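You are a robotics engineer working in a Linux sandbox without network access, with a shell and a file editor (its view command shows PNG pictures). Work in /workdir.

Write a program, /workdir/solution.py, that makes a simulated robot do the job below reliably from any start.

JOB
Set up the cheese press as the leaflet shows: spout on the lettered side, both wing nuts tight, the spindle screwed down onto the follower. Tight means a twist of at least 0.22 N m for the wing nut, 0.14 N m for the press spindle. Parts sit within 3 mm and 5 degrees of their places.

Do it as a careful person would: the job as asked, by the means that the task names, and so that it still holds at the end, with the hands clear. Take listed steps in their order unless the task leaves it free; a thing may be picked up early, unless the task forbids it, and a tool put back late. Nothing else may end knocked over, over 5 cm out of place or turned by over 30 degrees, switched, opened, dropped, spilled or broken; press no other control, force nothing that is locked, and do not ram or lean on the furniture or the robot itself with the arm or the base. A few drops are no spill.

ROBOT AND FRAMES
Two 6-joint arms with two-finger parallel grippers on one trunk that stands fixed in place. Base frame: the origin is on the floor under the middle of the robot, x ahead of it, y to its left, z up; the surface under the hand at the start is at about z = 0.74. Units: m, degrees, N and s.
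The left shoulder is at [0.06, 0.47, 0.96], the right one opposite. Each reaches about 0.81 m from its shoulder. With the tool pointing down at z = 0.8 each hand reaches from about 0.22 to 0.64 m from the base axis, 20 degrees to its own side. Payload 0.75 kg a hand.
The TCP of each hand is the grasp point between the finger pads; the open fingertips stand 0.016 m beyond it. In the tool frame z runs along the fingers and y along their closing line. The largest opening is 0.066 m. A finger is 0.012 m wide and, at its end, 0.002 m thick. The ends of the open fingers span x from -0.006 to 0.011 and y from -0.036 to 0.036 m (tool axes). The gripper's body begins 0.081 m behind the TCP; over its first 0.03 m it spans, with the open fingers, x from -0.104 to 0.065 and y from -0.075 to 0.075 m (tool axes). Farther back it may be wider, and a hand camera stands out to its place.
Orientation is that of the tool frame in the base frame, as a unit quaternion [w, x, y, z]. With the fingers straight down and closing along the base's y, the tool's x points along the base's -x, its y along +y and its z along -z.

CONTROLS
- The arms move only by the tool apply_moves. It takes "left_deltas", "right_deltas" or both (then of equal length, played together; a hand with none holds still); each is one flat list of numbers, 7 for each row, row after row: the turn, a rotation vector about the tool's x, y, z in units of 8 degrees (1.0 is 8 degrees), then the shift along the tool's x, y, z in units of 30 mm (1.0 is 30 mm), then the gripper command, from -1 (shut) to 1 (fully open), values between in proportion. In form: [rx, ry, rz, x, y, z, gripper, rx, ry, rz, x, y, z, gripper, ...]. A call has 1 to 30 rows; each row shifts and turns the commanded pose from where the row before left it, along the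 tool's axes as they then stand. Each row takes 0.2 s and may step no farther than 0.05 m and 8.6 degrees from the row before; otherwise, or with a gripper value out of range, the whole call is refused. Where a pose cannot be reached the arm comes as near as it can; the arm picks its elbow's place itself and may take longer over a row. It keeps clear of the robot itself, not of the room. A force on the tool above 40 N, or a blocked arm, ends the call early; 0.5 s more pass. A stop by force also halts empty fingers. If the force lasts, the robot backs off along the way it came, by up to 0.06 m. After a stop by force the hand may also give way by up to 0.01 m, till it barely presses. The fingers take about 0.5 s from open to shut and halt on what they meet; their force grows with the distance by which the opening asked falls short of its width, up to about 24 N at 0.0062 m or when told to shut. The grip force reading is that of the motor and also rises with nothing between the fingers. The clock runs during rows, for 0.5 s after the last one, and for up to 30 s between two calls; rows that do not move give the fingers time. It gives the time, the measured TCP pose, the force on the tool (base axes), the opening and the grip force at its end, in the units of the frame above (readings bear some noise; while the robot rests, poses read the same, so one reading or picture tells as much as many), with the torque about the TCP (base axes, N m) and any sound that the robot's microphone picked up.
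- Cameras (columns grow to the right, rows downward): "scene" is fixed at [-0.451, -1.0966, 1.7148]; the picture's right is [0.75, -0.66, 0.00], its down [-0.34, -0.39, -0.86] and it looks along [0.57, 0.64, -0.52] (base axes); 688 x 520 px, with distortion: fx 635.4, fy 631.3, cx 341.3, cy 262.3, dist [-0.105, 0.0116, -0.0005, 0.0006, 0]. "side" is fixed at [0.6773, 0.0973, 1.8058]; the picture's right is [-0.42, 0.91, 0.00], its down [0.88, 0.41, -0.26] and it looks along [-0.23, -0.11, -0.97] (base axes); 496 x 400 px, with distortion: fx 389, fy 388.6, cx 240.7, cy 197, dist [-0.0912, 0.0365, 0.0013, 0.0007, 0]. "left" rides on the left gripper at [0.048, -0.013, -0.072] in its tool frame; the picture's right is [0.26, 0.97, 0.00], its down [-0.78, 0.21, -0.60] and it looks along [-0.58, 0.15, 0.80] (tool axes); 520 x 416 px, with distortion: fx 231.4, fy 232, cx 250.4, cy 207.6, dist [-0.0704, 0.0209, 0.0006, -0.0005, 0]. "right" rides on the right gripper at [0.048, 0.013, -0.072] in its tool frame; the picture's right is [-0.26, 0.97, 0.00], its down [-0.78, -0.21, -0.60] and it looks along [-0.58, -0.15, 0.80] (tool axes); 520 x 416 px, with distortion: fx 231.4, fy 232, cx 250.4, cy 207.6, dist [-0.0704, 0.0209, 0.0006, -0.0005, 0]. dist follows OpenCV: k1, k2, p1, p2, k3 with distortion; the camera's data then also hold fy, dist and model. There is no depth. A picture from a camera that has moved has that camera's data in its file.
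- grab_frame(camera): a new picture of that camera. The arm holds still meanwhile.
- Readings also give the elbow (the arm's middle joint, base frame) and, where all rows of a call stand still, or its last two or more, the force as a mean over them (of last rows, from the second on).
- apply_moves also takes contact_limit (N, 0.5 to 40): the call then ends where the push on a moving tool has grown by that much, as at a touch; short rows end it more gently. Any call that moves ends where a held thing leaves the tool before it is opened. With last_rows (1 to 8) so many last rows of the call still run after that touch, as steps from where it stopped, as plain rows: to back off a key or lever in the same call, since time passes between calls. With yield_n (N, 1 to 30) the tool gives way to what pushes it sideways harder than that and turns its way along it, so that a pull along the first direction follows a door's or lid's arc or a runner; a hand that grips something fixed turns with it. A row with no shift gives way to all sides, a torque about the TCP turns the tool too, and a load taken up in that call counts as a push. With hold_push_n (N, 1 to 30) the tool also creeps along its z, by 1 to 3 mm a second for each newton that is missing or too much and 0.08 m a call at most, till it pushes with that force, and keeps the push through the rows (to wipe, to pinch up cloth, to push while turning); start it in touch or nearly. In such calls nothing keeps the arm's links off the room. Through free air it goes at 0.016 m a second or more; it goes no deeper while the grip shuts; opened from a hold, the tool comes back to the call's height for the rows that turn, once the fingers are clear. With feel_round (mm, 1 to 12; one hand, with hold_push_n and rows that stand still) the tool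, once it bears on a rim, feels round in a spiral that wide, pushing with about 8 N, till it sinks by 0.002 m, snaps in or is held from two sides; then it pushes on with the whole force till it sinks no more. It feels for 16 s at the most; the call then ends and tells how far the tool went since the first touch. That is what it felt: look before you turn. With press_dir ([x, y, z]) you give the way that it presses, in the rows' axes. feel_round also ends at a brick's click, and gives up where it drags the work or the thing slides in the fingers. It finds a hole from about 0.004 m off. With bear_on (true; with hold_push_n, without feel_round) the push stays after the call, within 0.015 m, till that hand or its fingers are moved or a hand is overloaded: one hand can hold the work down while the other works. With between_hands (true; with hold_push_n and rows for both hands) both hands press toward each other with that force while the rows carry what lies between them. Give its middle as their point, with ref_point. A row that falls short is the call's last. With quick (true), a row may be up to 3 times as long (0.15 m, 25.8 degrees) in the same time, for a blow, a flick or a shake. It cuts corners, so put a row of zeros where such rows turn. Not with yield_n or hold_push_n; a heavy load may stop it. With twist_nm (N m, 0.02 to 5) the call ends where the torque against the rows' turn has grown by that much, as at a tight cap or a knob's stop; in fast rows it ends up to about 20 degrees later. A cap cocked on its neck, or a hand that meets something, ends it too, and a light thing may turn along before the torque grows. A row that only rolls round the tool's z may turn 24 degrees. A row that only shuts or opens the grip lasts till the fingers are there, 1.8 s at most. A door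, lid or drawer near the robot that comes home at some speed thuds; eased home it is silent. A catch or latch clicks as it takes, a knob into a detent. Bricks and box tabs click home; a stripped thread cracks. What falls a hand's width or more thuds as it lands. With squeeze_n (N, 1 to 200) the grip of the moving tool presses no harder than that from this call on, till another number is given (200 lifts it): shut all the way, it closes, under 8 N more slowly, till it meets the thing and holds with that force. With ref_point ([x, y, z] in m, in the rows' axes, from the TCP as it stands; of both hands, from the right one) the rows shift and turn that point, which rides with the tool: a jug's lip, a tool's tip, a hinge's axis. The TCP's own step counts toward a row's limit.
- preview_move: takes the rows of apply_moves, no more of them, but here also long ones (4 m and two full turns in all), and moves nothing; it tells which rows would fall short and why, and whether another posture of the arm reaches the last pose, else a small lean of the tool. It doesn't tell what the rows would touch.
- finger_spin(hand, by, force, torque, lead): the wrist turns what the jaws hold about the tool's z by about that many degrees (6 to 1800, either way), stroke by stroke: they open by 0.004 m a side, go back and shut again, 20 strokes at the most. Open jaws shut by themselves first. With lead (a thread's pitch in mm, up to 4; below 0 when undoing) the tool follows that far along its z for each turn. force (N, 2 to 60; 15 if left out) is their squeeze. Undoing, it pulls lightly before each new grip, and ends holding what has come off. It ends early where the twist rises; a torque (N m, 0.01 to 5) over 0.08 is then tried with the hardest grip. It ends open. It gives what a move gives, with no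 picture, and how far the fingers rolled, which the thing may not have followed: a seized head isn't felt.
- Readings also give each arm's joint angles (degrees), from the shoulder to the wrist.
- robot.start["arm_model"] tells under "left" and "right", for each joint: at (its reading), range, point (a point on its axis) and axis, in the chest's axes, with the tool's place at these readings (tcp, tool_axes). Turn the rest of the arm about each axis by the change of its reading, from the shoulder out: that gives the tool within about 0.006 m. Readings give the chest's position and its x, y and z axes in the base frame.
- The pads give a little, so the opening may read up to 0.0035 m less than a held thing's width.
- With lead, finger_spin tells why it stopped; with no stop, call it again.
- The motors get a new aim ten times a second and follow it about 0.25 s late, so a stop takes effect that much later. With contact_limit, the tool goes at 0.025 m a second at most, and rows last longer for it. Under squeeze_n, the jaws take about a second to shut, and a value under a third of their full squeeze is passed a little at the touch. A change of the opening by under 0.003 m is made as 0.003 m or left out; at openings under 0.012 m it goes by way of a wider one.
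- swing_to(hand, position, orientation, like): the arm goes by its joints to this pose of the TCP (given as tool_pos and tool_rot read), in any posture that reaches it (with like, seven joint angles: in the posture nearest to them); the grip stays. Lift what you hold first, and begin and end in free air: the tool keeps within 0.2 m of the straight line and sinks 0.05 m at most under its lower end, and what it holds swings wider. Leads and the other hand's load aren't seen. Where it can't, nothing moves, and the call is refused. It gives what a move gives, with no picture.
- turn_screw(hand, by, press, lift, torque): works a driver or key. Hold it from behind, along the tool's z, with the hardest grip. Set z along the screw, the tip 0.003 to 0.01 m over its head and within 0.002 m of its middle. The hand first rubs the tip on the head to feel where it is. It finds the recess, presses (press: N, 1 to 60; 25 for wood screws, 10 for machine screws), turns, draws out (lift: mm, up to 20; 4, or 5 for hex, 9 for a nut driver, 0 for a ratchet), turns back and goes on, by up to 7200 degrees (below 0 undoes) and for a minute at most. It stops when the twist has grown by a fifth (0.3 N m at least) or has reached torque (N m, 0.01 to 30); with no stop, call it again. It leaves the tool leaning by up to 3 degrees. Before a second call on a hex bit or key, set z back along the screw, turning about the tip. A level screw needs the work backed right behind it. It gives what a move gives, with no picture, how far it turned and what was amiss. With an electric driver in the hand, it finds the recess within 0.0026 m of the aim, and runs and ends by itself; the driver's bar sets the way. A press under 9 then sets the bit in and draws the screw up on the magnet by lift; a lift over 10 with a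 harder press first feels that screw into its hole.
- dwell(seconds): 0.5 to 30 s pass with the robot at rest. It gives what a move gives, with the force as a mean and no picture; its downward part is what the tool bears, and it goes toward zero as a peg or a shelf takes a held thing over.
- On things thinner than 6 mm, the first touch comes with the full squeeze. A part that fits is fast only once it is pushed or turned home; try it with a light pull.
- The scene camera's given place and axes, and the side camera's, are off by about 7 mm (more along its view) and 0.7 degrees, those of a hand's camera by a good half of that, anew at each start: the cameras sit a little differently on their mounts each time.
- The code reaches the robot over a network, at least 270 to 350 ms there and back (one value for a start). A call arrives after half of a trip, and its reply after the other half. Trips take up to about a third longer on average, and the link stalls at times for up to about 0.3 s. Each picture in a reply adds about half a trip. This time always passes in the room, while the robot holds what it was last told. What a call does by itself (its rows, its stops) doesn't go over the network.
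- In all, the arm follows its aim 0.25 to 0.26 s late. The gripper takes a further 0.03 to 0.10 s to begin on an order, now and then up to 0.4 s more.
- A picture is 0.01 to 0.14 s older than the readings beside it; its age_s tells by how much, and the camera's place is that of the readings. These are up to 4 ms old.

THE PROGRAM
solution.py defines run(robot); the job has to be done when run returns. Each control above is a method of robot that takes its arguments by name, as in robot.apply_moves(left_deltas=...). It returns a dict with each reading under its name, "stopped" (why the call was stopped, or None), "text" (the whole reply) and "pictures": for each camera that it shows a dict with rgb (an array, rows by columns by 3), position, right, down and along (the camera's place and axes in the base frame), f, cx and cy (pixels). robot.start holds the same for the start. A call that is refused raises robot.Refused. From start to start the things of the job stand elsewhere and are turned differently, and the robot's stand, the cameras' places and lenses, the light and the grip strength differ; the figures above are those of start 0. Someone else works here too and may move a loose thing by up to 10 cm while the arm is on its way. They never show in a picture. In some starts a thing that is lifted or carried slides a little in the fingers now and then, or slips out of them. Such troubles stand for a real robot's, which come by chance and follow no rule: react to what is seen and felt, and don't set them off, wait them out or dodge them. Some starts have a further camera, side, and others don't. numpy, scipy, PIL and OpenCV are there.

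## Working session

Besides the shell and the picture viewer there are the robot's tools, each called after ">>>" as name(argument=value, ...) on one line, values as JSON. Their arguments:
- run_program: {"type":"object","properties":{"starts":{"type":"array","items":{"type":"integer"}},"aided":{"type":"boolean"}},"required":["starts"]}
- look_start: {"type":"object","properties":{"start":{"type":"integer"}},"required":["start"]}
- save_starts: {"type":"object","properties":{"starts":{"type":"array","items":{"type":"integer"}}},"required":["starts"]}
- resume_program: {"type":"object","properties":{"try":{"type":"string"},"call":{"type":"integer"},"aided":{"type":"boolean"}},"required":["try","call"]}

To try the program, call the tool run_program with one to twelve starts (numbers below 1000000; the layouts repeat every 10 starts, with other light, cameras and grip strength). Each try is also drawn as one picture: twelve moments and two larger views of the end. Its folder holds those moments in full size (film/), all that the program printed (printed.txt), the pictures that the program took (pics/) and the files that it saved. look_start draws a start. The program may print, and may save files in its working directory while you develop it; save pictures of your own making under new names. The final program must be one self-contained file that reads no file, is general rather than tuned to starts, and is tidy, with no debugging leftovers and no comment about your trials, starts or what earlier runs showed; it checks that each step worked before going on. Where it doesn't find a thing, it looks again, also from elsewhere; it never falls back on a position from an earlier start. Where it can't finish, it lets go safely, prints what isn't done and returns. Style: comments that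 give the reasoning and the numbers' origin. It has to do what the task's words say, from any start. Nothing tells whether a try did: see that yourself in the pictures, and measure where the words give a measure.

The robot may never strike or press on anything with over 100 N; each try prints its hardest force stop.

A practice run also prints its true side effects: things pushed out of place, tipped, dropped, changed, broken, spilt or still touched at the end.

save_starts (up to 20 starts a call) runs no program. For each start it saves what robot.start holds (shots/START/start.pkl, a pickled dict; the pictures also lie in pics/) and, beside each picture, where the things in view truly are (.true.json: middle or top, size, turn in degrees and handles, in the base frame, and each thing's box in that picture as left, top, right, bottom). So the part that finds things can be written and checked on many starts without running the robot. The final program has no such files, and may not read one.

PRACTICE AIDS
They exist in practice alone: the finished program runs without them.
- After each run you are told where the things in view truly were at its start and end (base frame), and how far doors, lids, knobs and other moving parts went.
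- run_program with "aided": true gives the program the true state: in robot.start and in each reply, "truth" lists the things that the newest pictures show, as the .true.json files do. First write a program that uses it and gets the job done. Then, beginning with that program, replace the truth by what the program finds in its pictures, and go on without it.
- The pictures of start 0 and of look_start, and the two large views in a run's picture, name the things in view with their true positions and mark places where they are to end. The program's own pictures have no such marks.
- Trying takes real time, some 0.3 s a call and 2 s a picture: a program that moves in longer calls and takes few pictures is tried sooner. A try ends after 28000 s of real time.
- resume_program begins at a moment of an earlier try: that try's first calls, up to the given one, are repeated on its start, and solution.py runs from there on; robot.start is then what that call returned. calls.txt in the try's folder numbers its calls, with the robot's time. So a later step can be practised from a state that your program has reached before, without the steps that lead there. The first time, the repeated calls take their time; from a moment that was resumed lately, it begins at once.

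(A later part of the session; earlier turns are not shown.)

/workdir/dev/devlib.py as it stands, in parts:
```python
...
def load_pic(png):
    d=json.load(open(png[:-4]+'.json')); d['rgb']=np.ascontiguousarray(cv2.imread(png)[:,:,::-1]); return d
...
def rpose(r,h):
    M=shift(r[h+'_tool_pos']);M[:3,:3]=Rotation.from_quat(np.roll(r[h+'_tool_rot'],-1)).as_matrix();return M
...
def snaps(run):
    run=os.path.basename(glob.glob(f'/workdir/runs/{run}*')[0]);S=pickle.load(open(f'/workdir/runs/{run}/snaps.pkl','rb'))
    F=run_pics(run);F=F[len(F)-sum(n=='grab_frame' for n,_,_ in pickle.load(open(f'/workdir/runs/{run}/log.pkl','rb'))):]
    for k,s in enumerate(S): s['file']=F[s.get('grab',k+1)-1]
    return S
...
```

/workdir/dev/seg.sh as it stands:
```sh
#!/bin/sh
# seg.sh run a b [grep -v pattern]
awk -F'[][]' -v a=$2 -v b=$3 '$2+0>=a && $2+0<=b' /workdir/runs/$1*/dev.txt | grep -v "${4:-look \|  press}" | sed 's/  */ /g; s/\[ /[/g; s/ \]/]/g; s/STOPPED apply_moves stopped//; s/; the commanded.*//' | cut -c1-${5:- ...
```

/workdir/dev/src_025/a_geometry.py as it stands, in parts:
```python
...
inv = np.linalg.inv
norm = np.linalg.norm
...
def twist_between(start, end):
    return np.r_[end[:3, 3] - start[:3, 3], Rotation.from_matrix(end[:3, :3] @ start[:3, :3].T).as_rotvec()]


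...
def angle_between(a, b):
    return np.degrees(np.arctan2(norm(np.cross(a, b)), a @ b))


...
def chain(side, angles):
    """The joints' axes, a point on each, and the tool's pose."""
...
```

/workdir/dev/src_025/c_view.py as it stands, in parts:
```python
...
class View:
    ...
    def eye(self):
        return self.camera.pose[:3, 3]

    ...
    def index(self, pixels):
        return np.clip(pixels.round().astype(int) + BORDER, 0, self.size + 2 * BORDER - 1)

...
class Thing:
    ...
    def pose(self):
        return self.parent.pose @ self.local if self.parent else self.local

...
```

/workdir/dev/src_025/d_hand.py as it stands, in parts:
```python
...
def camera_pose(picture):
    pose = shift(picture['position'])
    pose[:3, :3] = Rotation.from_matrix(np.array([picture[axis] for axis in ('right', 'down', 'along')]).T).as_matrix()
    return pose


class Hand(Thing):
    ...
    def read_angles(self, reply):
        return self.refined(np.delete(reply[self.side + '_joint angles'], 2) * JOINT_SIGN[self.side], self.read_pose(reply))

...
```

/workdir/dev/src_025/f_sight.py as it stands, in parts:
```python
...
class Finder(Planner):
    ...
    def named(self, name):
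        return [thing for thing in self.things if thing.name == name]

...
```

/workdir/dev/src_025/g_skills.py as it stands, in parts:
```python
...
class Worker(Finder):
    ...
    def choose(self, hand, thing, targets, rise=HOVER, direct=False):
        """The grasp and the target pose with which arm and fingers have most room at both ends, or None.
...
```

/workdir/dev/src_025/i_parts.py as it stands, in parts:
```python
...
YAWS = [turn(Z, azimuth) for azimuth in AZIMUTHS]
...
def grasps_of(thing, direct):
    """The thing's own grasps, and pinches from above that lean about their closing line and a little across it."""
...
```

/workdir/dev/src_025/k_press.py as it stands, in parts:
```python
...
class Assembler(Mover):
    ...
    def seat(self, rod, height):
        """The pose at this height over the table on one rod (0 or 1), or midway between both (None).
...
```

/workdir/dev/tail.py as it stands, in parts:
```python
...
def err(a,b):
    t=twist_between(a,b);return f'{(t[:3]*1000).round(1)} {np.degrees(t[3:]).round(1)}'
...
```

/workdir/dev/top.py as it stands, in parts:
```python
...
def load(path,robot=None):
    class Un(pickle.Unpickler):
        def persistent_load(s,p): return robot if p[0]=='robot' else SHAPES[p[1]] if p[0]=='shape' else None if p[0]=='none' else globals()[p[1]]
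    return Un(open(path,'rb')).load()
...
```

```bash
cd /workdir; grep "TRIAL\|TRY\|RESULT\|Trace\|Error\|STOP\| at " runs/027_start63/dev.txt | sed 's/  */ /g' | cut -c1-130 | tail -110
```

```text
[20] at crossbar 215.1 [5.9 9. 0.8] 0.0333 TRUE [0.351, -0.048] z214-236 yaw-33 tilt1
[23] at crossbar 207.2 [1. 1. 1.9] 0.0333 TRUE [0.349, -0.05] z207-227 yaw-33 tilt1
[26] at crossbar 206.3 [0.3 1.3 1.6] 0.0333 TRUE [0.349, -0.05] z205-227 yaw-33 tilt1
[29] at crossbar 207.1 [1.2 0.9 2. ] 0.0333 TRUE [0.35, -0.05] z206-227 yaw-33 tilt1
[32] at crossbar 206.3 [0.5 0.9 1.4] 0.0333 TRUE [0.348, -0.049] z205-227 yaw-33 tilt1
[35] at crossbar 206.2 [0.5 2.2 1.1] 0.0333 TRUE [0.348, -0.051] z205-226 yaw-33 tilt1
[38] at crossbar 205.6 [2.6 2.5 1.4] 0.0333 TRUE [0.349, -0.05] z204-226 yaw-33 tilt1
[41] at crossbar 205.7 [2.4 2.2 0.8] 0.0333 TRUE [0.349, -0.05] z205-226 yaw-33 tilt1
[44] at crossbar 207.9 [1.4 1.3 2. ] 0.0333 TRUE [0.35, -0.05] z207-228 yaw-33 tilt1
[48] at crossbar 193.4 [2.8 3.1 2.2] 0.0333 TRUE [0.35, -0.05] z192-214 yaw-33 tilt1
[52] at crossbar 185.8 [-0.6 -1.2 -4.4] 0.0333 TRUE [0.349, -0.05] z185-206 yaw-33 tilt1
[55] TRIAL 0 [-1.9 -0.1 0. 0. 0. -7.5] left 7.2 180.2 [7. 8. 7.8]
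[58] TRY A 0 -2.8 [-0.5 -0.5 -2.7] [ 0.4 0.1 -0.5] [3.3 2.1 2.6]
[63] TRIAL 1 [ 0.9 -0.3 0. 0. 0. -1.6] left 10.1 183.1 [-1. -0.8 1.2]
[66] TRY B 0 -4.9 [ 0.1 -1.1 -4.9] [-0.2 -0.1 -0.2] [1.1 0.4 1.2]
[72] TRIAL 2 [ 0.5 -1. 0. 0. 0. 1. ] left -2.0 171.1 [3. 4.7 2.3]
[77] TRIAL 3 [1.6 0.3 0. 0. 0. 0.8] left 8.7 181.6 [ -7.4 -10. -0.4]
[80] TRY C 0 -5.9 [ 0.4 0.7 -6. ] [-0.2 0.4 0.1] [4.1 4.4 2.7]
[86] TRIAL 4 [-0.8 1.5 0. 0. 0. -4.1] left 7.0 180.0 [2.3 2.4 6.5]
[89] TRY A 0 -0.3 [ 0. 0.7 -0.2] [0. 0.2 0. ] [ 1. 0.2 10.3]
[91] TRY A 1 -0.6 [ 0.7 0.6 -0.6] [-0.1 0.5 -0. ] [ 1.9 1.5 11.7]
[93] TRY A 2 -0.5 [ 0.1 0.5 -0.5] [0.1 0.5 0. ] [-2.2 -3.3 7.8]
[95] TRY A 3 -0.7 [-0.1 0.5 -0.7] [ 0. 0.2 -0.1] [1.4 0.4 8.7]
[97] TRY A 4 -0.8 [-0.6 -0.4 -0.8] [ 0.2 0.2 -0.1] [ 3.3 4.5 12. ]
[99] TRY A 5 -0.6 [-0.2 0.1 -0.6] [ 0.4 0.3 -0.2] [ 3.4 4. 12.1]
[101] TRY A 6 -0.5 [ 1.5 0.2 -0.5] [-0.1 0.3 -0. ] [ 0.1 -1.1 13.8]
[103] TRY A 7 -0.6 [ 0.6 0.5 -0.6] [-0.3 0.7 0. ] [-2.1 -3.7 12.1]
[105] TRY A 8 -0.4 [ 0.2 0.8 -0.4] [-0.3 0.4 0. ] [ 0.3 -1.2 11.1]
[107] TRY A 9 -0.7 [-0.1 0.8 -0.6] [0.3 0.1 0. ] [1.4 0. 9.5]
[109] TRY A 10 -0.8 [-0.5 -0. -0.8] [ 0.3 0.2 -0.1] [ 2.8 1.8 12.7]
[111] TRY A 11 -4.9 [-0.9 -0.8 -4.9] [0.4 0.2 0.1] [2.5 3.1 1.5]
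[118] TRIAL 5 [-0.7 0.2 0. 0. 0. -2. ] left 5.4 178.4 [1.2 1.3 3.4]
[121] TRY B 0 -4.4 [ 0.2 -0. -4.4] [ 0.4 0.2 -0.1] [0.1 0.8 2.2]
[125] at crossbar 186.6 [ 1.1 1.8 -1.1] 0.0333 TRUE [0.351, -0.049] z184-209 yaw-33 tilt1
[127] TRIAL 6 [0.3 0.9 0. 0. 0. 5.3] left 14.9 188.0 [1.1 0.5 1.4]
[130] TRY C 0 -6.5 [ 2.4 0.1 -6.6] [-0.1 0.1 0.2] [3.9 5.6 2.3]
[135] TRIAL 7 [-0.2 1.2 0. 0. 0. 10.1] left -0.3 172.7 [5.7 5.6 0.7]
[139] TRIAL 8 [ 1.5 -0.4 0. 0. 0. 0.9] left 12.8 185.8 [0.6 1.1 2.9]
[142] TRY A 0 -5.5 [ 0.4 -0.6 -5.5] [-0.2 0.4 -0.2] [-1. -2.4 -0.2]
[147] TRIAL 9 [-0.1 0.7 0. 0. 0. 9.9] left 5.5 178.5 [2.6 3.8 0.9]
[150] TRY B 0 -5.9 [ 0.3 -1.1 -5.9] [-0.2 0.2 0.3] [-4.6 -4.5 -0.6]
[156] TRIAL 10 [-0.7 -0.1 0. 0. 0. 2.6] left 6.6 179.6 [1.2 0.7 6.1]
[159] TRY C 0 -7.3 [-0.3 -0.7 -7.3] [-0.3 0.2 0.2] [5.5 7. 1.2]
[164] TRIAL 11 [ 0.2 -1.4 0. 0. 0. 8.8] left -1.0 172.0 [4.5 6.4 0.8]
[168] at crossbar 186.7 [-1.1 -1.8 -2.8] 0.0333 TRUE [0.349, -0.05] z186-207 yaw-33 tilt0
[171] TRIAL 12 [ 1.3 0.3 0. 0. 0. -0.9] left 11.7 184.7 [-0.5 -0.2 2.3]
[174] TRY A 0 -3.4 [ 0.7 0.9 -3.4] [ 0.3 0.1 -0. ] [1.3 1.1 2.2]
[179] TRIAL 13 [1.4 0.6 0. 0. 0. 7.4] left 6.7 179.7 [ 0.2 -0.3 3.2]
[182] TRY B 0 -3.1 [ 0.8 0.9 -3.1] [ 0.2 -0. 0.2] [0.3 1.3 4. ]
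[189] TRIAL 14 [-0.7 -0.5 0. 0. 0. 7.2] left 0.0 173.0 [-0.5 -1.6 -0.3]
[194] TRIAL 15 [-1.3 -0.1 0. 0. 0. 5.3] left -0.7 172.3 [3.2 5.3 1.2]
[202] TRIAL 16 [1. 1.4 0. 0. 0. 3.9] left 7.7 180.7 [-1.6 -3.8 5.9]
[205] TRY C 0 -6.4 [ 1.3 0.2 -6.4] [-0.1 -0.1 0.3] [2.1 2.5 2.2]
[212] TRIAL 17 [ 0.2 -0.8 0. 0. 0. 6.4] left 0.6 173.6 [-3.9 -3.3 -1.6]
[216] at crossbar 183.9 [-0.2 -0.2 -3.2] 0.0333 TRUE [0.349, -0.05] z184-204 yaw-33 tilt0
[218] TRIAL 18 [0.2 0.6 0. 0. 0. 7.5] left 12.4 185.4 [-3.3 -4.6 -1.2]
[221] TRY A 0 -2.4 [-0.1 0.4 -2.4] [ 0.1 0.1 -0.1] [1.6 0.9 2. ]
[226] TRIAL 19 [ 1.2 -1.4 0. 0. 0. -0.6] left 6.6 179.7 [2.6 3.6 7.8]
[229] TRY B 0 -0.2 [ 1.2 -1.5 -0.2] [ 0.5 -0.3 0.1] [-1.3 -1.7 4.7]
[231] TRY B 1 -3.0 [ 0.3 -1.3 -2.9] [ 0.4 -0. 0.1] [-3. -4.6 1.3]
[237] TRIAL 20 [-0.1 0.5 0. 0. 0. 3.1] left 9.5 182.5 [0.9 2.2 1.7]
[240] TRY C 0 -5.6 [ 0.5 -1.4 -5.6] [0.1 0. 0.1] [ 4.2 5.3 -1.3]
[245] TRIAL 21 [-0.3 -1.7 0. 0. 0. -4.6] left 6.5 179.5 [4.8 5.6 3.8]
[248] TRY A 0 0.1 [-0.6 -0.8 0. ] [ 0.7 -0. -0.1] [3.2 3.8 4.9]
[250] TRY A 1 -0.1 [-0.3 -1. -0.2] [ 0.6 0.2 -0.1] [2.6 2.3 7.8]
[252] TRY A 2 -0.0 [-0.7 -0.8 -0.1] [ 0.5 0.4 -0.2] [2.5 1.6 6.8]
[254] TRY A 3 -0.0 [-0.9 -0.7 -0.1] [ 0.7 -0.2 -0.3] [4.8 4.4 7.2]
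[256] TRY A 4 1.2 [-1.3 -1. 1.1] [ 1.2 -0.2 -0.5] [4.6 5.8 3.8]
[258] TRY A 5 0.7 [-0.6 -1.5 0.6] [ 0.9 -0.1 -0.3] [3.5 4.6 3.3]
[260] TRY A 6 0.6 [-0.5 -1.6 0.5] [ 0.9 -0.1 -0.2] [2.3 3.1 4.9]
[262] TRY A 7 0.1 [-1.1 -0.8 0. ] [ 0.6 0.1 -0.3] [2.9 3.4 9.6]
[264] TRY A 8 0.1 [-1.2 -0.8 0. ] [ 0.5 0.2 -0.3] [5. 4.4 9.3]
[266] TRY A 9 1.3 [-1.3 -1.2 1.2] [ 0.7 -0. -0.4] [3.7 4. 5.5]
[268] TRY A 10 2.0 [-1.6 -1.6 1.9] [ 1.3 -0.3 -0.3] [5.8 7.4 4.6]
[270] TRY A 11 2.4 [-2.1 -2.6 2.3] [ 1.3 -0.3 -0.2] [4.9 7.7 5.5]
[272] TRY A 12 2.1 [-1.6 -3.3 2. ] [ 1.3 -0.1 -0.2] [4.2 5.4 4.5]
[274] TRY A 13 1.9 [-0.8 -2.2 1.8] [ 1. -0.1 -0.2] [4.6 6.6 4.5]
[281] TRIAL 22 [0.3 1.4 0. 0. 0. 6.4] left -0.2 172.8 [-5.5 -7.1 0.5]
[287] TRIAL 23 [ 0.7 -0.2 0. 0. 0. -0.4] left 14.5 187.5 [-0.8 0.9 1.9]
[290] TRY B 0 0.1 [ 0.1 -0.9 0.2] [ 0.4 -0. 0.1] [-2.7 -2.1 0.4]
[292] TRY B 1 -1.9 [-0.5 -1.7 -1.9] [ 0.5 -0.1 0.2] [1.4 2.9 2.3]
[294] TRY B 2 -1.5 [-0.1 -1.4 -1.4] [ 0.4 -0. 0.3] [1.7 1.4 1.9]
[296] TRY B 3 -3.0 [-0.1 -0.8 -3. ] [0.3 0.1 0.1] [7.2 8.7 0.6]
[300] at crossbar 188.6 [-2.7 -2.2 -5.5] 0.0333 TRUE [0.349, -0.051] z185-214 yaw-33 tilt2
[303] TRIAL 24 [ 0.9 -0.7 0. 0. 0. 1.9] left 13.6 186.6 [0.5 1.2 0.4]
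[306] TRY C 0 -2.3 [ 1.5 -0.9 -2.3] [ 0.5 -0.3 0.2] [4.1 6.5 0.8]
[310] TRIAL 25 [1.5 0.2 0. 0. 0. 8.8] left 16.6 189.6 [-4.9 -5.5 -1.8]
[313] TRY A 0 0.9 [0.4 0.2 0.9] [0.7 0.2 0.1] [1.8 0.5 1.8]
[315] TRY A 1 0.8 [1.1 0.2 0.8] [0.5 0.4 0.4] [-0.7 -2.5 3.8]
[317] TRY A 2 -0.5 [ 0.9 0.3 -0.5] [0.3 0.4 0.4] [ 0.1 -0.2 3.6]
[319] TRY A 3 0.4 [0.4 0.3 0.4] [ 0.8 -0. 0.4] [ 0.7 -0.6 2.8]
[321] TRY A 4 0.1 [-0.2 -0.4 0.2] [ 0.7 -0. 0.2] [ 0.6 -0.2 2. ]
[323] TRY A 5 0.4 [ 0.3 -1.3 0.4] [0.7 0.2 0.4] [1.8 1. 2.8]
[325] TRY A 6 6.5 [2.5 0. 6.5] [ 1.2 -0.1 -0. ] [ 2.6 1.7 14.5]
[327] TRY A 7 1.3 [ 2. -1.5 1.3] [0.3 0.1 0. ] [-0.7 -2.5 5.1]
[329] TRY A 8 1.1 [ 1.6 -1.3 1.1] [ 0.5 0.3 -0.1] [ 0.2 -1.4 3.1]
[331] TRY A 9 0.8 [ 0.3 -1. 0.8] [ 0.8 0.1 -0.1] [ 1.2 -0.3 2.3]
[333] TRY A 10 1.6 [-0.2 -1.7 1.6] [1.1 0. 0.1] [1.7 1.1 2.3]
[335] TRY A 11 1.9 [-0.6 -2.6 1.9] [1.2 0. 0.1] [1.4 1.2 2.3]
[337] TRY A 12 -0.8 [-0.5 -2.7 -0.8] [0.9 0.1 0.2] [3.7 4.7 3.5]
[339] STOPPED apply_moves stopped in row 4 (right hand): the held thing left the tool; the commanded pose is now the measured one
[339] Traceback (most recent call last):
```

```bash
cd /workdir; cat > dev/p1.py <<'EOF'
import re,glob,sys
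for f in sorted(glob.glob(f'/workdir/runs/{sys.argv[1]}*/dev.txt')):
    kind=None;out={};pk=0;cur=[]
    for l in open(f):
        if ' TAKE ' in l: kind=l.split()[2];pk=0;cur=[];out.setdefault(kind,[]).append(cur)
        if '] peck' in l: pk+=1
        if '] pressed' in l:
            v=[float(x) for x in re.findall(r'-?\d+\.?\d*',l.split('pressed')[1])];cur.append(f'{pk}:{v[0]:.1f},{v[1]:.1f},{v[2]:.0f}');pk=0
    print(f.split('/')[-2][-7:])
    for k in sys.argv[2:]:
        for c in out.get(k,[]):
            if c: print('  ',k,' | '.join(c))
EOF
python3 dev/p1.py 025 nut spindle washer; sh dev/seg.sh 025_start62 867 960 "  press\|look " 150 | head -40
```

```text
start60
   nut 8:0.5,1.5,0 | 8:1.7,0.5,0 | 8:1.2,1.7,0
   washer 2:0.1,0.5,-0 | 2:1.8,1.3,-0 | 3:0.4,1.5,-0 | 5:-1.2,1.6,-0 | 1:-1.0,-0.8,-13
   washer 4:-0.2,-0.0,-10
start61
   nut 8:-0.7,0.8,-11
   nut 8:-0.2,-0.1,-10
   spindle 8:1.0,-0.1,-10
   washer 2:-0.2,-0.2,-10
   washer 2:-0.6,-0.2,-13
start62
   nut 8:-0.3,-0.2,-11
   nut 8:-0.4,0.2,-10
   washer 1:-0.2,0.1,-9
   washer 8:-0.8,-0.6,-11
start63
start64
   washer 1:-0.0,0.3,-10
   washer 4:0.7,0.4,-16
start65
start66
   nut 4:-0.5,0.2,-11
   nut 4:-0.7,-0.2,-11
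   spindle 1:0.2,-0.2,-10
   washer 1:-1.2,1.2,0 | 7:2.2,0.8,0 | 8:0.1,2.3,-13
   washer 1:-0.6,0.1,-12
start67
   nut 5:-0.8,-0.1,-9
   nut 1:-0.0,-0.9,3 | 8:1.8,-0.3,3 | 2:0.5,0.7,3 | 8:0.0,0.8,3 | 2:-0.5,-0.9,3 | 8:2.4,-1.7,3 | 8:2.7,-0.7,1 | 1:0.6,1.8,1 | 2:-0.2,1.7,1 | 6:-2.1,1.8,1 | 1:-2.6,-0.8,-11
   spindle 8:0.1,-1.5,-10
   washer 2:-0.6,-0.7,-10
   washer 3:-0.8,-0.5,-11
start68
   nut 8:-0.8,-0.7,-11
   nut 8:-0.1,-0.8,-10
   spindle 8:-1.3,-2.0,-12
   washer 3:-0.6,-0.4,-14
   washer 4:-0.7,0.4,-15
start69
[867] at nut 183.6 [-0.8 -0.1 -0.6] 0.0655 TRUE [0.411, -0.12] z183-206 yaw-161 tilt0
[867] t 1780.5
[867] CHECKPOINT nut1 call 867
[870] TAKE nut right lean 10 [-4.0167 38.1577 93.7323 10.7852 40.5511 -24.1562]
[880] took 0.0137 [1.4 0.3 2.] [1.5 7.3 1.8]
[883] down [2.4 -0.9 0.9] [-0.1 -0.5 0.2] [-1.7 -1. 14.3] TRUE [0.499, -0.52] z0-18 yaw-133 tilt90
[889] found 89 [0.511 -0.5276 0.7503] TRUE [0.499, -0.521] z0-17 yaw-133 tilt90
[889] TAKE nut right lean 15 [-14.3855 33.911 103.3359 26.5602 37.8191 -73.3366]
[899] took 0.0139 [-0. 0.1 -0.4] [0.6 4.8 2.1]
[902] down [0.3 -0. 0.1] [0.4 -0.1 -0.] [-2.8 -0.1 8.7] TRUE [0.496, -0.52] z-1-18 yaw-118 tilt90
[908] found 90 [0.51 -0.5251 0.7505] TRUE [0.497, -0.52] z0-17 yaw-118 tilt90
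[908] TAKE nut right lean 15 [-15.0118 35.2438 100.5042 26.6752 43.282 -88.428]
[918] took 0.0139 [0.6 0.7 -0.4] [0.3 1.2 0.8]
[921] down [-0.6 1.8 -0.5] [0.5 0. 0.1] [1.1 -0.3 5.7] TRUE [0.476, -0.558] z0-18 yaw-120 tilt90
[927] found 89 [0.4891 -0.5634 0.7499] TRUE [0.476, -0.558] z0-17 yaw-120 tilt90
[927] TROUBLE no grasp takes the nut to its place 
[929] TAKE nut right lean 15 [-7.9259 37.7057 95.3727 -11.244 55.2201 126.7941]
[940] took 0.0137 [0.1 -0. -0.9] [-0.3 10. -0.6]
[943] down [-1.1 -1.4 -0.8] [-0. -0.2 0.1] [-1.6 -0.2 7.4] TRUE [0.474, -0.562] z-1-18 yaw-61 tilt89
[949] found 93 [0.4878 -0.555 0.7502] TRUE [0.474, -0.562] z0-17 yaw-61 tilt90
[949] TAKE nut right lean 5 [-16.1477 32.08 105.965 10.2602 39.3962 -44.5109]
[959] took 0.0445 [-0.2 1. 1.1] [-0.1 1.8 -1.7]
```

```bash
cd /workdir; sh dev/seg.sh 025_start62 959 1040 "  press\|look \|  at" 150 | head -24; echo; sh dev/seg.sh 025_start61 600 700 "  press\|look \|  at\|stroke\|recentre" 150 | head -16;  cat > dev/u7.py <<'EOF'
from u6 import *
J=load('/workdir/runs/025_start62/nut1.state');J.left.partner,J.right.partner=J.right,J.left
J.withdraw=lambda h:None
S=snaps('025_start62');nut=[t for t in J.named('nut') if not t.parent][0];i=J.things.index(nut)
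for c in (889,908,927,949):
    s=[s for s in S if s['call']<=c][-1];nut.local=s['things'][i][1].copy()
    G=grasps_of(nut,True);print(c,nut.pose[:3,3].round(4),'roll',np.degrees(np.arcsin(nut.pose[2,0])).round(1),'tilt',round(angle_between(nut.pose[:3,2],Z),1),len(G),bool(J.choose(J.right,nut,[J.seat(1,.195)@y for y in YAWS],.036,True)))
EOF
cd dev; python3 u7.py
```

```text
[959] took 0.0445 [-0.2 1. 1.1] [-0.1 1.8 -1.7]
[971] peck [-0.8 1. -0.4] [-0.2 -0.3 0.1]
[974] peck [-0.4 2.1 1.2] [0. -0. 0.1]
[977] peck [-0.3 1.9 -0.1] [-0.2 -0.2 0.2]
[980] peck [-0.3 1.9 0.1] [0. -0.1 0.2]
[983] peck [-0.1 2. -0.7] [-0.3 -0. 0.1]
[986] peck [0.4 1.9 -0.5] [-0.3 -0.1 0.1]
[989] peck [-0.3 2.4 0.6] [-0.5 -0.2 0.1]
[992] peck [-0.1 2.2 1.2] [-0.2 0. 0.1]
[996] pressed [-0.4 0.2 -9.5] [-0.3 0.1 0.]
[1006] located 0.8 [-0.3 -0.6 9.8] [-0.3 0.5 167.3] TRUE [0.28, 0.017] z191-214 yaw121 tilt0
[1017] stroke 104.6 [2.4 3.5 1.7] 0.08 0.0224 [3.9 -0.9 11.7] [
[1020] recentre 0.7642276422764228 192.1 [2.6 1.5 1.7] [0.2 0. -0.] TRUE [0.28, 0.017] z190-213 yaw4 tilt0
[1026] stroke 104.1 [-0.4 -4.5 -1.5] 0.06 0.0224 [3.3 -1.1 13.5] [
[1029] recentre 0.8130081300813008 191.5 [1.5 2.7 2.8] [0.5 -0.1 0.1] TRUE [0.28, 0.017] z190-213 yaw-175 tilt0
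[1035] stroke 104.3 [-4.2 -8.1 -3.5] 0.05 0.0219 [0.7 0.9 17.1] [
[1038] recentre 0.7768595041322314 190.8 [0.9 -0.8 5.] [0.5 -0.1 0.7] TRUE [0.281, 0.02] z189-212 yaw8 tilt0

[600] seated washer [0.4 -0.3 0.7] [0.2 0.7 0.7] TRUE [0.272, 0.015] z180-184 yaw-43 tilt0
[600] t 1224.8
[600] CHECKPOINT washers call 600
[603] TAKE nut right lean 0 [33.1528 31.9503 106.2847 2.3807 42.1621 48.8283]
[612] took 0.0446 [0.5 0.8 -1.3] [-7.1 0.2 -1.3]
[623] peck [-0.5 1.8 0.9] [0.1 -0.4 -0.]
[626] peck [-0.1 1.4 -0.5] [0.1 -0.4 0.3]
[629] peck [-0.3 1. -1.6] [-0. -0.3 0.1]
[632] peck [0.2 1.4 0.6] [0.2 -0.4 -0.2]
[635] peck [-0.2 1.6 1.3] [0.1 -0.3 -0.2]
[638] peck [-0.2 1.5 0.9] [0. -0.4 -0.1]
[641] peck [-0.4 1.3 1.] [0.1 -0.3 0.2]
[644] peck [0.1 1.5 1.3] [-0. -0.4 -0.1]
[649] pressed [-0.7 0.8 -11.3] [0.3 0.3 0.]
[661] located 0.8790322580645161 [-0.4 0.4 9.4] [-0.3 0.1 45.7] TRUE [0.429, -0.09] z191-214 yaw-168 tilt0
889 [ 0.5108 -0.5281  0.7498] roll -0.2 tilt 90.4 42 True
908 [ 0.5099 -0.5253  0.749 ] roll -0.4 tilt 89.7 42 True
927 [ 0.4892 -0.5634  0.7485] roll -0.4 tilt 89.9 42 True
949 [ 0.4874 -0.5549  0.7483] roll 0.1 tilt 90.2 42 True
```

```bash
cd /workdir; cat > dev/p2.py <<'EOF'
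from top import *
def go(run,a,b):
    L=pickle.load(open(f'/workdir/runs/{run}/log.pkl','rb'));S={s['call']:s for s in snaps(run)};last=None
    for c in range(a,b):
        n,k,r=L[c-1]
        if n=='apply_moves': last=rpose(r,'right');print(c,'move rows',len(k.get('right_deltas',[]))//7,'read',(last[:3,3]*1000).round(1),'t',r['t'])
        elif c in S:
            s=S[c];nut=[t for t in s['things'] if t[0]=='nut' and t[2]=='right'][0];tip=min([t for t in s['things'] if t[0]=='tip'],key=lambda t:norm(t[1][:3,3]-nut[1][:3,3]))
            print(c,'  ',s['side'],'creep',((chain('right',s['angles'])[2][:3,3]-last[:3,3])*1000).round(1) if s['side']=='right' else '','nut-tip',((nut[1]-tip[1])[:3,3]*1000).round(1),'tip',(tip[1][:3,3]*1000).round(1))
go('025_start62',969,997);go('025_start61',621,640)
EOF
cd dev; python3 p2.py; sed -n '/    def look/,/    def find_top/p' ../src/f_sight.py | head -150
```

```text
969 move rows 11 read [288.7 -10.3 958.5] t 2022.2
970    right creep [-0.3  2.   0.2] nut-tip [-0.8  1.   1.6] tip [280.5  16.3 945.6]
971    left creep  nut-tip [-0.8  1.   1.6] tip [280.5  16.3 945.6]
972 move rows 11 read [289.1  -9.  960. ] t 2027.1
973    right creep [-0.1  1.7  0.2] nut-tip [-0.4  2.1  3.2] tip [280.5  16.3 945.6]
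974    left creep  nut-tip [-0.4  2.1  3.2] tip [280.5  16.3 945.6]
975 move rows 11 read [289.2  -9.2 959.7] t 2031.9
976    right creep [-0.1  1.8 -0.7] nut-tip [-0.3  1.9  1.8] tip [280.5  16.3 945.6]
977    left creep  nut-tip [-0.3  1.9  1.9] tip [280.5  16.3 945.6]
978 move rows 11 read [289.4  -9.2 958.8] t 2036.8
979    right creep [-0.2  1.9  0.5] nut-tip [-0.3  1.9  2.2] tip [280.5  16.3 945.6]
980    left creep  nut-tip [-0.3  1.9  2.1] tip [280.5  16.3 945.6]
981 move rows 11 read [289.2  -9.1 958.4] t 2041.6
982    right creep [0.1 2.  0.1] nut-tip [-0.1  1.9  1.4] tip [280.5  16.3 945.6]
983    left creep  nut-tip [-0.1  2.   1.3] tip [280.5  16.3 945.6]
984 move rows 11 read [290.1  -9.2 958.6] t 2046.5
985    right creep [-0.3  2.   0.1] nut-tip [0.4 1.9 1.6] tip [280.5  16.3 945.6]
986    left creep  nut-tip [0.4 1.9 1.5] tip [280.5  16.3 945.6]
987 move rows 11 read [289.2  -8.5 959.7] t 2051.4
988    right creep [-0.1  1.8  0.1] nut-tip [-0.4  2.4  2.7] tip [280.5  16.3 945.6]
989    left creep  nut-tip [-0.3  2.4  2.6] tip [280.5  16.3 945.6]
990 move rows 11 read [289.4  -9.  960.6] t 2056.2
991    right creep [-0.2  1.9  0.2] nut-tip [-0.4  2.   3.7] tip [280.5  16.3 945.6]
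992    left creep  nut-tip [-0.1  2.2  3.2] tip [280.5  16.3 945.6]
993 move rows 3 read [289.3 -11.1 954.8] t 2059.5
994 move rows 3 read [289.2 -11.2 948.3] t 2060.9
995    right creep [-0.   2.1  0.1] nut-tip [-0.3  0.3 -9.6] tip [280.5  16.3 945.6]
996    left creep  nut-tip [-0.4  0.2 -9.5] tip [280.5  16.3 945.6]
621 move rows 11 read [ 441.1 -105.2  970.7] t 1274.5
622    right creep [-0.6  0.9  0.3] nut-tip [-0.4  1.7  3.1] tip [432.4 -91.2 945.6]
623    left creep  nut-tip [-0.5  1.8  2.9] tip [432.4 -91.2 945.6]
624 move rows 11 read [ 441.4 -105.7  969.4] t 1279.1
625    right creep [-0.5  1.2  0.4] nut-tip [-0.   1.4  1.6] tip [432.4 -91.2 945.6]
626    left creep  nut-tip [-0.1  1.4  1.5] tip [432.4 -91.2 945.6]
627 move rows 11 read [ 441.2 -105.9  968.1] t 1283.8
628    right creep [-0.6  1.   0.5] nut-tip [-0.3  1.   0.4] tip [432.4 -91.2 945.6]
629    left creep  nut-tip [-0.3  1.   0.4] tip [432.4 -91.2 945.6]
630 move rows 11 read [ 441.6 -105.5  970.3] t 1288.5
631    right creep [-0.4  1.   0.4] nut-tip [0.2 1.4 2.6] tip [432.4 -91.2 945.6]
632    left creep  nut-tip [0.2 1.4 2.6] tip [432.4 -91.2 945.6]
633 move rows 11 read [ 441.2 -105.5  970.9] t 1293.0
634    right creep [-0.5  1.2  0.5] nut-tip [-0.2  1.6  3.4] tip [432.4 -91.2 945.6]
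635    left creep  nut-tip [-0.2  1.6  3.3] tip [432.4 -91.2 945.6]
636 move rows 11 read [ 441.2 -105.6  970.5] t 1297.9
637    right creep [-0.4  1.1  0.4] nut-tip [-0.2  1.5  2.9] tip [432.4 -91.2 945.6]
638    left creep  nut-tip [-0.2  1.5  2.9] tip [432.4 -91.2 945.6]
639 move rows 11 read [ 441.1 -105.8  970.6] t 1302.5
    def look(self, hand, *doubtful, view=None):
        """Takes a picture and measures all known things in it. The view tells how well each of them fitted.

        The doubtful ones may have been nudged or have slid in the fingers."""
        view = view or hand.picture()
        for thing in sorted(self.things + self.tips, key=lambda thing: (thing in doubtful, -thing.shape.radius)):
            if thing.name != 'leaflet':
                self.measure(view, thing, thing in doubtful)
        return view

    def measure(self, view, thing, doubtful=False):
        if norm(view.eye - thing.pose[:3, 3]) > 0.3 + 3 * thing.shape.radius:
            return
        covariance, blockers = self.belief.relative(thing, view.camera)[1], self.blockers(thing, view)
        fit = view.fit(thing.shape, thing.pose, covariance, blockers)
        if fit.points <= 20:
            return
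        slacks, least = [SLID if isinstance(thing.parent, Hand) else NUDGED] * doubtful, thing.shape.trust + 0.07
        if thing.name == 'base' and fit.points > 60 and fit.quality < 0.45:
            # Work on the press can push it unnoticed.
            slacks, least = [NUDGED, PUSHED], 0.75
        for slack in slacks:
            # From the side, the fingers hide much of what they hold, and a wrong tilt can fit as well as the right one.
            if fit.quality < (0.6 if thing.parent is view.hand.partner else 0.8):
                effect = thing.effect(thing.pose[:3, 3]) * slack
                wide = view.fit(thing.shape, thing.pose, covariance + effect @ effect.T, blockers)
                if wide.quality > max(least, fit.quality + 0.12):
                    self.belief.fade(thing, 1, slack)
                    fit = wide
        view.fits[thing] = fit.quality
        if fit.quality > thing.shape.trust:
            self.belief.learn(thing, view.camera, fit)

    def sightings(self, view, kind, thing=None):
        """Searches the view for that kind, wherever no known thing but the one that is sought stands.

        A thing that was known before may have fallen since."""
        looks = fallen_looks(kind) if thing else LOOKS[kind]
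        riders = [other for other in self.things if thing and other.parent is thing]
        known = [other for other in self.things if other is not thing and other not in riders]
        # The arm's own errors tilt and lift the table in the picture.
        arm = self.belief.effect(view.camera, view.eye)
        tilt = np.sqrt(np.diag(arm @ self.belief.covariance @ arm.T)) * [0, 0, 1, 1, 1, 0]
        slack = np.hypot(resting_slack(looks.tumble), tilt + 0.15 * tilt[3] * np.array([1, 1, 1, 0, 0, 0]))
        return Search(view, kind, looks, known, self.chance).sightings(slack, riders)

    def adopt(self, thing, sighting, anew=True):
        """Takes the sighting for the thing: as its new place, or as one more measurement of the old one."""
        view, pose = sighting.view, sighting.view.camera.pose @ sighting.local
        if thing.name == 'base' and thing in self.things and pose[:3, 0] @ thing.pose[:3, 0] < 0:
            pose = pose @ HALF_TURN
        if anew:
            looks = fallen_looks(thing.name)
            tumble = looks.tumble * (angle_between(pose[:3, 2], Z) > 30)
            level = pose if tumble else shift(pose[:3, 3]) @ turn(Z, heading(pose[:3, 0]))
            search = Search(view, thing.name, looks, [other for other in self.things if other is not thing], self.chance)
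            self.attach(thing, None, resting_slack(tumble, 30, 20), search.settled(level[None].copy())[0])
        fit = view.fit(thing.shape, pose, np.diag(spread(2, 1) ** 2), self.blockers(thing, view))
        if thing.name != 'leaflet':
            offset = twist_between(thing.pose, pose)
            self.belief.learn(thing, view.camera, fit._replace(pull=fit.pull + fit.information @ offset))

    def recalled(self, views):
        """Yields older views, each with its arm reckoned to be where it then was."""
        now = [hand.angles for hand in self.hands]
        for view in views:
            view.hand.moved_to(view.angles)
            yield view
        for hand, angles in zip(self.hands, now):
            hand.moved_to(angles)

    def tour(self, hand, scatter=0):
        """Yields views from the survey poses, which are scattered by so much for a second look."""
        sign = 1 if hand is self.left else -1
        self.withdraw(hand.partner)
        for pose in SURVEY:
            x, y, z, azimuth, lean, roll = pose + scatter * self.chance.normal(0, [0.04, 0.05, 0, 25, 6, 25])
            angles = hand.aim(shift(x, sign * y, z + 0.03 * scatter) @ pointing(sign * azimuth, lean, sign * roll))
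            if angles is not None and self.way_to(hand, angles):
                self.travel(hand, angles)
                yield hand.picture()

    def survey(self):
        """Finds all things. The base, seen from everywhere, first tells how far off each arm's joints read."""
        for scatter in (0, 1, 1, 1):
            views = [view for hand in (self.right, self.left) for view in self.tour(hand, scatter)]
            for kind in LOOKS:
                for _ in range(self.missing(kind) * (kind == 'base' or bool(self.things))):
                    self.discover(kind, views)
            for view in self.recalled(views):
                self.look(view.hand, view=view)
            missing = [kind for kind in LOOKS if self.missing(kind)]
            if not missing or missing == ['leaflet']:
                return
        raise Trouble('did not find: ' + ', '.join(missing))

    def missing(self, kind):
        return 1 + (kind in PAIRS) - len(self.named(kind))

    def discover(self, kind, views):
        found = [max(seen, key=lambda sighting: sighting.merit)
                 for view in self.recalled(views) if (seen := self.sightings(view, kind))]
        found.sort(key=lambda sighting: -sighting.merit)
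        thing = Thing(kind, SHAPES[kind])
        for sighting, view in zip(found, self.recalled([sighting.view for sighting in found]), strict=True):
            if thing not in self.things:
                self.adopt(thing, sighting)
                self.things.append(thing)
            elif kind == 'base' and norm((view.camera.pose @ sighting.local - thing.pose)[:3, 3]) < 0.08:
                self.adopt(thing, sighting, anew=False)

    def vantage(self, hand, point, distance, side=Z, avoid=(), coming=()):
        """Motor angles with which the camera sees the point from about that side, or None.

        It shuns the sides of the points to avoid, and keeps off the obstacles that are coming."""
        obstacles = self.obstacles(hand)

        def hindrance(angles, eye):
            around = point + (eye - point) * 0.1 + 0.012 * np.array([X, -X, Y, -Y, Z])
            hidden = np.any([shape.hides(place(inv(pose), around), place(inv(pose), eye))
                             for shape, pose in obstacles if shape.distance(place(inv(pose), point[None])) > 0.003], 0)
            return 3 * hidden.mean() if self.room_at(hand, angles, [*obstacles, *coming]) > 0.02 else np.inf

        options = []
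        for azimuth, lean, roll, far in itertools.product(range(0, 360, 30), range(0, 76, 15), (0, -60, 60, 180), (1, 1.3, 1.7)):
            tool = pointing(azimuth, lean, roll)
            back = -place(tool, SIGHT)
            eye = point + far * distance * back
            tool[:3, 3] = eye - place(tool, hand.camera.local[:3, 3])
            if strain(hand.side, tool) < np.inf and (angles := hand.aim(tool)) is not None:
                cost = 0.5 * strain(hand.side, tool) + far + angle_between(back, side) / 40 + abs(angles - hand.angles).max() / 300
                cost += 2 * any(angle_between(back, old - point) < 25 for old in avoid)
                options.append((cost, functools.partial(hindrance, angles, eye), angles))
        return cheapest(options)

    def look_at(self, hand, thing, point=None, distance=None, side=Z, avoid=()):
        point = place(thing.pose, thing.shape.middle) if point is None else point
        angles = self.vantage(hand, point, distance or 0.14 + thing.shape.radius, side, avoid)
        if angles is None:
            raise Trouble(f'the {hand.side} camera gets no view of the {thing.name}')
        self.travel(hand, angles)
        return self.look(hand, thing)

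    def watch(self, hand, point, distance, poses):
        """Has the other camera look at the point across this hand's line of sight, clear of its poses to come."""
        other, across = hand.partner, np.cross(Z, point - hand.camera.pose[:3, 3])
        across = across / norm(across) * np.sign(across @ (SHOULDER[other.side] - point))
        coming = [(shape, pose) for pose in poses for shape in (GRIPPER, fingers_shape(FULL_GAP))]
        angles = self.vantage(other, point, distance, across + (3 * distance - 0.1) * Z, coming=coming)
        if angles is None or not self.way_to(other, angles):
```

```bash
cd /workdir; cat > dev/p3.py <<'EOF'
from top import *
def go(run,a,b):
    L=pickle.load(open(f'/workdir/runs/{run}/log.pkl','rb'));S={s['call']:s for s in snaps(run)};J=load(f'/workdir/runs/{run}/found.state');h=J.right
    for c in range(a,b):
        n,k,r=L[c-1]
        if 'right_tool_pos' in r:
            p=rpose(r,'right');print(c,n,'read',(p[:3,3]*1000).round(1),r['right_joint angles'],'fine',h.read_angles(r).round(2),'chain-read',err(p,chain('right',h.read_angles(r))[2]))
        else: print(c,n,list(r))
        if c in S and S[c]['side']=='right':
            cam=camera_pose(load_pic(S[c]['file']));print('    from cam',err(p,cam@inv(h.read_mount)),S[c]['angles'].round(2))
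go('025_start62',984,1003)
EOF
cd dev; python3 p3.py; sed -n 1,130p ../src/a_geometry.py | sed -n '60,130p'
```

```text
984 apply_moves read [290.1  -9.2 958.6] [83.3, 26.5, 0.0, 111.1, -107.7, 66.3, -33.9] fine [  83.2    26.37  111.28 -107.85   66.2   -33.75] chain-read [-0.  0.  0.] [ 0. -0.  0.]
985 grab_frame ['stopped', 'text', 'taken', 'truth']
    from cam [-0.3  2.   0.1] [-0.1  0.2 -0.1] [  83.3    26.56  110.7  -107.37   66.06  -34.27]
986 grab_frame ['stopped', 'text', 'taken', 'truth']
987 apply_moves read [289.2  -8.5 959.7] [83.4, 26.4, 0.0, 110.9, -107.3, 66.3, -34.4] fine [  83.4    26.34  110.91 -107.23   66.29  -34.36] chain-read [ 0. -0.  0.] [-0. -0. -0.]
988 grab_frame ['stopped', 'text', 'taken', 'truth']
    from cam [-0.1  1.8  0.1] [-0.1  0.1  0.1] [  83.42   26.47  110.51 -107.05   66.06  -34.72]
989 grab_frame ['stopped', 'text', 'taken', 'truth']
990 apply_moves read [289.4  -9.  960.6] [83.4, 26.2, 0.0, 111.0, -107.4, 66.3, -34.0] fine [  83.33   26.14  111.12 -107.45   66.23  -33.88] chain-read [-0.  0.  0.] [-0. -0.  0.]
991 grab_frame ['stopped', 'text', 'taken', 'truth']
    from cam [-0.2  1.9  0.2] [-0.1  0.1  0. ] [  83.38   26.27  110.66 -107.17   66.01  -34.34]
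992 grab_frame ['stopped', 'text', 'taken', 'truth']
993 apply_moves read [289.3 -11.1 954.8] [83.4, 26.9, 0.0, 111.5, -107.7, 66.8, -33.0] fine [  83.38   26.82  111.52 -107.67   66.79  -32.93] chain-read [-0.  0. -0.] [-0. -0.  0.]
994 apply_moves read [289.2 -11.2 948.3] [83.4, 27.8, 0.0, 111.5, -108.0, 67.0, -32.1] fine [  83.39   27.69  111.58 -107.96   67.01  -32.15] chain-read [ 0. -0. -0.] [-0. -0. -0.]
995 grab_frame ['stopped', 'text', 'taken', 'truth']
    from cam [-0.   2.1  0.1] [-0.   0.2  0.1] [  83.4    27.82  111.13 -107.77   66.73  -32.47]
996 grab_frame ['stopped', 'text', 'taken', 'truth']
997 apply_moves read [289.5 -11.8 944.6] [83.4, 28.3, 0.0, 111.6, -108.2, 67.4, -31.6] fine [  83.34   28.19  111.75 -108.33   67.24  -31.43] chain-read [ 0. -0.  0.] [ 0. -0.  0.]
998 grab_frame ['stopped', 'text', 'taken', 'truth']
    from cam [-0.2  1.9  0.4] [-0.1  0.1 -0.1] [  83.42   28.33  111.22 -107.93   67.11  -31.93]
999 grab_frame ['stopped', 'text', 'taken', 'truth']
1000 apply_moves read [289.2 -11.7 944.5] [83.5, 28.4, 0.0, 111.5, -108.0, 67.4, -32.3] fine [  83.43   28.27  111.58 -108.     67.35  -32.28] chain-read [ 0. -0.  0.] [ 0. -0.  0.]
1001 apply_moves read [289.2 -11.4 944.8] [83.5, 28.4, 0.0, 111.3, -107.7, 67.4, -32.5] fine [  83.47   28.28  111.37 -107.69   67.36  -32.54] chain-read [-0.  0. -0.] [ 0. -0.  0.]
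1002 apply_moves read [288.4 -10.4 980.9] [83.5, 23.2, 0.0, 110.6, -105.2, 65.3, -38.9] fine [  83.53   23.17  110.72 -105.24   65.39  -38.78] chain-read [-0. -0. -0.] [-0.  0.  0.]
def spread(mm, degrees):
    """Standard deviations of a twist; each argument is one number or one for each axis."""
    return np.r_[np.ones(3) * mm / 1000, np.ones(3) * np.radians(degrees)]


def heading(vector):
    return np.degrees(np.arctan2(vector[1], vector[0]))


def angle_between(a, b):
    return np.degrees(np.arctan2(norm(np.cross(a, b)), a @ b))


def wrapped(degrees, period=360):
    return (degrees + period / 2) % period - period / 2


def pointing(azimuth, lean, roll=0):
    """A tool that points down, leans by so much towards the azimuth and is then rolled about its fingers."""
    return turn(Z, azimuth) @ turn(Y, 180 - lean) @ turn(Z, roll)


# -------------------------------------------------------------- kinematics
# Link lengths and joint ranges are those of robot.start["arm_model"]. The six angles are waist, shoulder,
# elbow, forearm roll, wrist pitch and wrist roll. The left arm reads its three roll joints with the other sign.

SHOULDER = {'left': np.array([0.06, 0.47, 0.96]), 'right': np.array([0.06, -0.47, 0.96])}
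JOINT_SIGN = {'left': np.array([-1, 1, 1, -1, 1, -1]), 'right': np.ones(6)}
JOINT_AXES = (Z, Y, Y, Z, Y, Z)
LINKS = np.array([[0, 0, 0], [0.06, 0, 0.3], [0, 0, 0.3], [0, 0, 0], [0, 0, 0], [0, 0, 0.1997]])
# Some degrees inside the ranges. Elbow and wrist pitch also stay off their stretched, singular positions.
JOINT_LOW = np.array([-120, -90, 30, -165, 12, -168])
JOINT_HIGH = np.array([120, 66, 165, 165, 120, 168])


def chain(side, angles):
    """The joints' axes, a point on each, and the tool's pose."""
    pose, axes, points = shift(SHOULDER[side]), [], []
    for axis, angle, link in zip(JOINT_AXES, angles, LINKS):
        axes.append(pose[:3, :3] @ axis)
        points.append(pose[:3, 3])
        pose = pose @ turn(axis, angle) @ shift(link)
    return np.array(axes), np.array(points), pose


def joint_angles(side, tool):
    """The angles with the elbow up and the wrist bent down, or None beyond the arm's reach."""
    upper, fore = norm(LINKS[1]), norm(LINKS[2])
    wrist = place(tool, -LINKS[5]) - SHOULDER[side]
    cosine = (wrist @ wrist - upper ** 2 - fore ** 2) / (2 * upper * fore)
    if abs(cosine) > 1:
        return None
    bend, crook = np.arccos(cosine), np.arctan2(LINKS[1, 0], LINKS[1, 2])
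    lean = np.arctan2(norm(wrist[:2]), wrist[2]) - np.arctan2(fore * np.sin(bend), upper + fore * cosine)
    rest = (turn(Z, heading(wrist)) @ turn(Y, np.degrees(lean + bend))).T @ tool
    return np.r_[heading(wrist), np.degrees([lean - crook, bend + crook]), heading(rest[:2, 2]),
                 angle_between(rest[:3, 2], Z), heading([-rest[2, 0], rest[2, 1]])]


def gravity_torques(side, angles):
    """Rough N m on each joint from upper arm, forearm and gripper; they only scale the sag."""
    axes, points, tool = chain(side, angles)
    masses = ((0.8, 0.3 * points[1] + 0.7 * points[2], 1), (0.75, 0.4 * points[2] + 0.6 * points[3], 2),
              (0.9, place(tool, np.array([-0.01, 0, -0.115])), 5))
    torques = np.zeros(6)
    for mass, centre, last in masses:
        lever = centre - points[:last + 1]
        torques[:last + 1] += 9.81 * mass * (lever[:, 0] * axes[:last + 1, 1] - lever[:, 1] * axes[:last + 1, 0])
    return torques
```

```bash
cd /workdir; cat > dev/p4.py <<'EOF'
from top import *
def go(run,side):
    L=pickle.load(open(f'/workdir/runs/{run}/log.pkl','rb'));J=load(f'/workdir/runs/{run}/found.state');h=getattr(J,side);D=[]
    for s in snaps(run):
        c=s['call']
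        if s['side']==side and L[c-1][0]=='grab_frame' and L[c-2][0]=='apply_moves' and L[c-1][1]['camera']==side:
            d=json.load(open(s['file'][:-4]+'.json'));D.append((rpose(L[c-2][2],side),camera_pose(d),h.read_angles(L[c-2][2])))
    T=np.array([d[0] for d in D]);C=np.array([d[1] for d in D])
    e=np.array([twist_between(t@h.read_mount,c) for t,c in zip(T,C)])
    print(run,side,len(D),'plain rms',(e[:,:3].std(0)*1000).round(2),'mean',(e[:,:3].mean(0)*1000).round(2),np.degrees(e[:,3:].std(0)).round(2))
    A=np.concatenate([np.c_[t[:3,:3],np.eye(3)] for t in T])
    for k,sc in ((slice(0,3),1000),(slice(3,6),180/np.pi)):
        x=np.linalg.lstsq(A,e[:,k].ravel(),rcond=None)[0];r=(e[:,k].ravel()-A@x).reshape(-1,3)
        print('   tool',(x[:3]*sc).round(2),'world',(x[3:]*sc).round(2),'res',(r.std(0)*sc).round(2),'median',(np.median(abs(r),0)*sc).round(2))
    return D,e
for run in ('025_start62','025_start61','025_start67','025_start60'):
    for side in ('right','left'): go(run,side)
EOF
cd dev; python3 p4.py; cat ../runs/025_start62/pics/000_right.json
```

```text
025_start62 right 228 plain rms [0.77 0.75 0.31] mean [ 0.5   0.93 -0.17] [0.09 0.08 0.08]
   tool [ 0.43 -1.01 -0.  ] world [ 0.35  1.04 -0.12] res [0.18 0.18 0.19] median [0.12 0.11 0.1 ]
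   tool [ 0.03 -0.1  -0.04] world [0.03 0.08 0.01] res [0.05 0.05 0.08] median [0.04 0.03 0.05]
025_start62 left 50 plain rms [0.6  0.67 0.45] mean [ 1.07  0.69 -0.45] [0.07 0.06 0.06]
   tool [ 1.18 -0.17 -0.2 ] world [ 1.25  0.09 -0.07] res [0.16 0.14 0.15] median [0.1  0.12 0.11]
   tool [ 0.01 -0.06  0.02] world [ 0.02  0.09 -0.05] res [0.05 0.05 0.05] median [0.03 0.03 0.04]
025_start61 right 180 plain rms [0.9  1.06 0.4 ] mean [ 0.98  0.82 -0.13] [0.06 0.06 0.09]
   tool [ 0.69 -1.29  0.01] world [ 0.69  1.14 -0.1 ] res [0.19 0.21 0.22] median [0.12 0.13 0.12]
   tool [-0.01  0.02 -0.  ] world [ 0.02 -0.03  0.02] res [0.06 0.06 0.09] median [0.04 0.04 0.04]
025_start61 left 61 plain rms [0.84 0.51 0.43] mean [ 1.48  0.77 -0.9 ] [0.05 0.06 0.05]
   tool [ 1.6   0.02 -0.11] world [ 1.43 -0.2  -0.15] res [0.18 0.15 0.15] median [0.12 0.1  0.12]
   tool [0.01 0.04 0.08] world [ 0.01 -0.05  0.  ] res [0.05 0.05 0.05] median [0.03 0.03 0.03]
025_start67 right 265 plain rms [0.66 0.64 0.55] mean [ 0.85 -0.86  0.17] [0.07 0.06 0.08]
   tool [ 0.95  0.58 -0.1 ] world [ 1.1  -0.57 -0.08] res [0.17 0.19 0.18] median [0.12 0.12 0.12]
   tool [ 0.08 -0.   -0.04] world [0.06 0.08 0.02] res [0.05 0.05 0.07] median [0.03 0.03 0.04]
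025_start67 left 81 plain rms [0.77 0.87 0.35] mean [ 0.99 -1.33  0.14] [0.09 0.07 0.07]
   tool [-0.34  1.59 -0.33] world [-0.12 -1.3  -0.23] res [0.18 0.17 0.17] median [0.13 0.11 0.11]
   tool [ 0.11 -0.08  0.04] world [ 0.07  0.07 -0.01] res [0.06 0.05 0.06] median [0.04 0.03 0.04]
025_start60 right 180 plain rms [0.98 0.84 0.54] mean [ 1.03  0.62 -0.04] [0.07 0.07 0.07]
   tool [ 0.89 -1.01  0.11] world [ 0.87  0.71 -0.04] res [0.26 0.21 0.24] median [0.12 0.11 0.13]
   tool [-0.04 -0.05 -0.08] world [ 0.01 -0.04 -0.02] res [0.05 0.05 0.06] median [0.03 0.04 0.04]
025_start60 left 60 plain rms [0.85 0.43 0.45] mean [ 1.35  0.24 -0.53] [0.07 0.06 0.07]
   tool [ 1.09  0.77 -0.17] world [ 1.14 -0.59 -0.23] res [0.2  0.18 0.22] median [0.13 0.13 0.14]
   tool [0.09 0.01 0.  ] world [ 0.01 -0.06  0.  ] res [0.05 0.05 0.06] median [0.04 0.04 0.04]
{"position": [0.2551, -0.1673, 1.1524], "right": [0.2526, 0.9675, -0.0123], "down": [0.7833, -0.197, 0.5895], "along": [0.5679, -0.1585, -0.8077], "f": 231.4, "cx": 250.4, "cy": 207.6, "fy": 232.0, "dist": [-0.0704, 0.0209, 0.0006, -0.0005, 0], "model": "radial", "age_s": 0.037}
```

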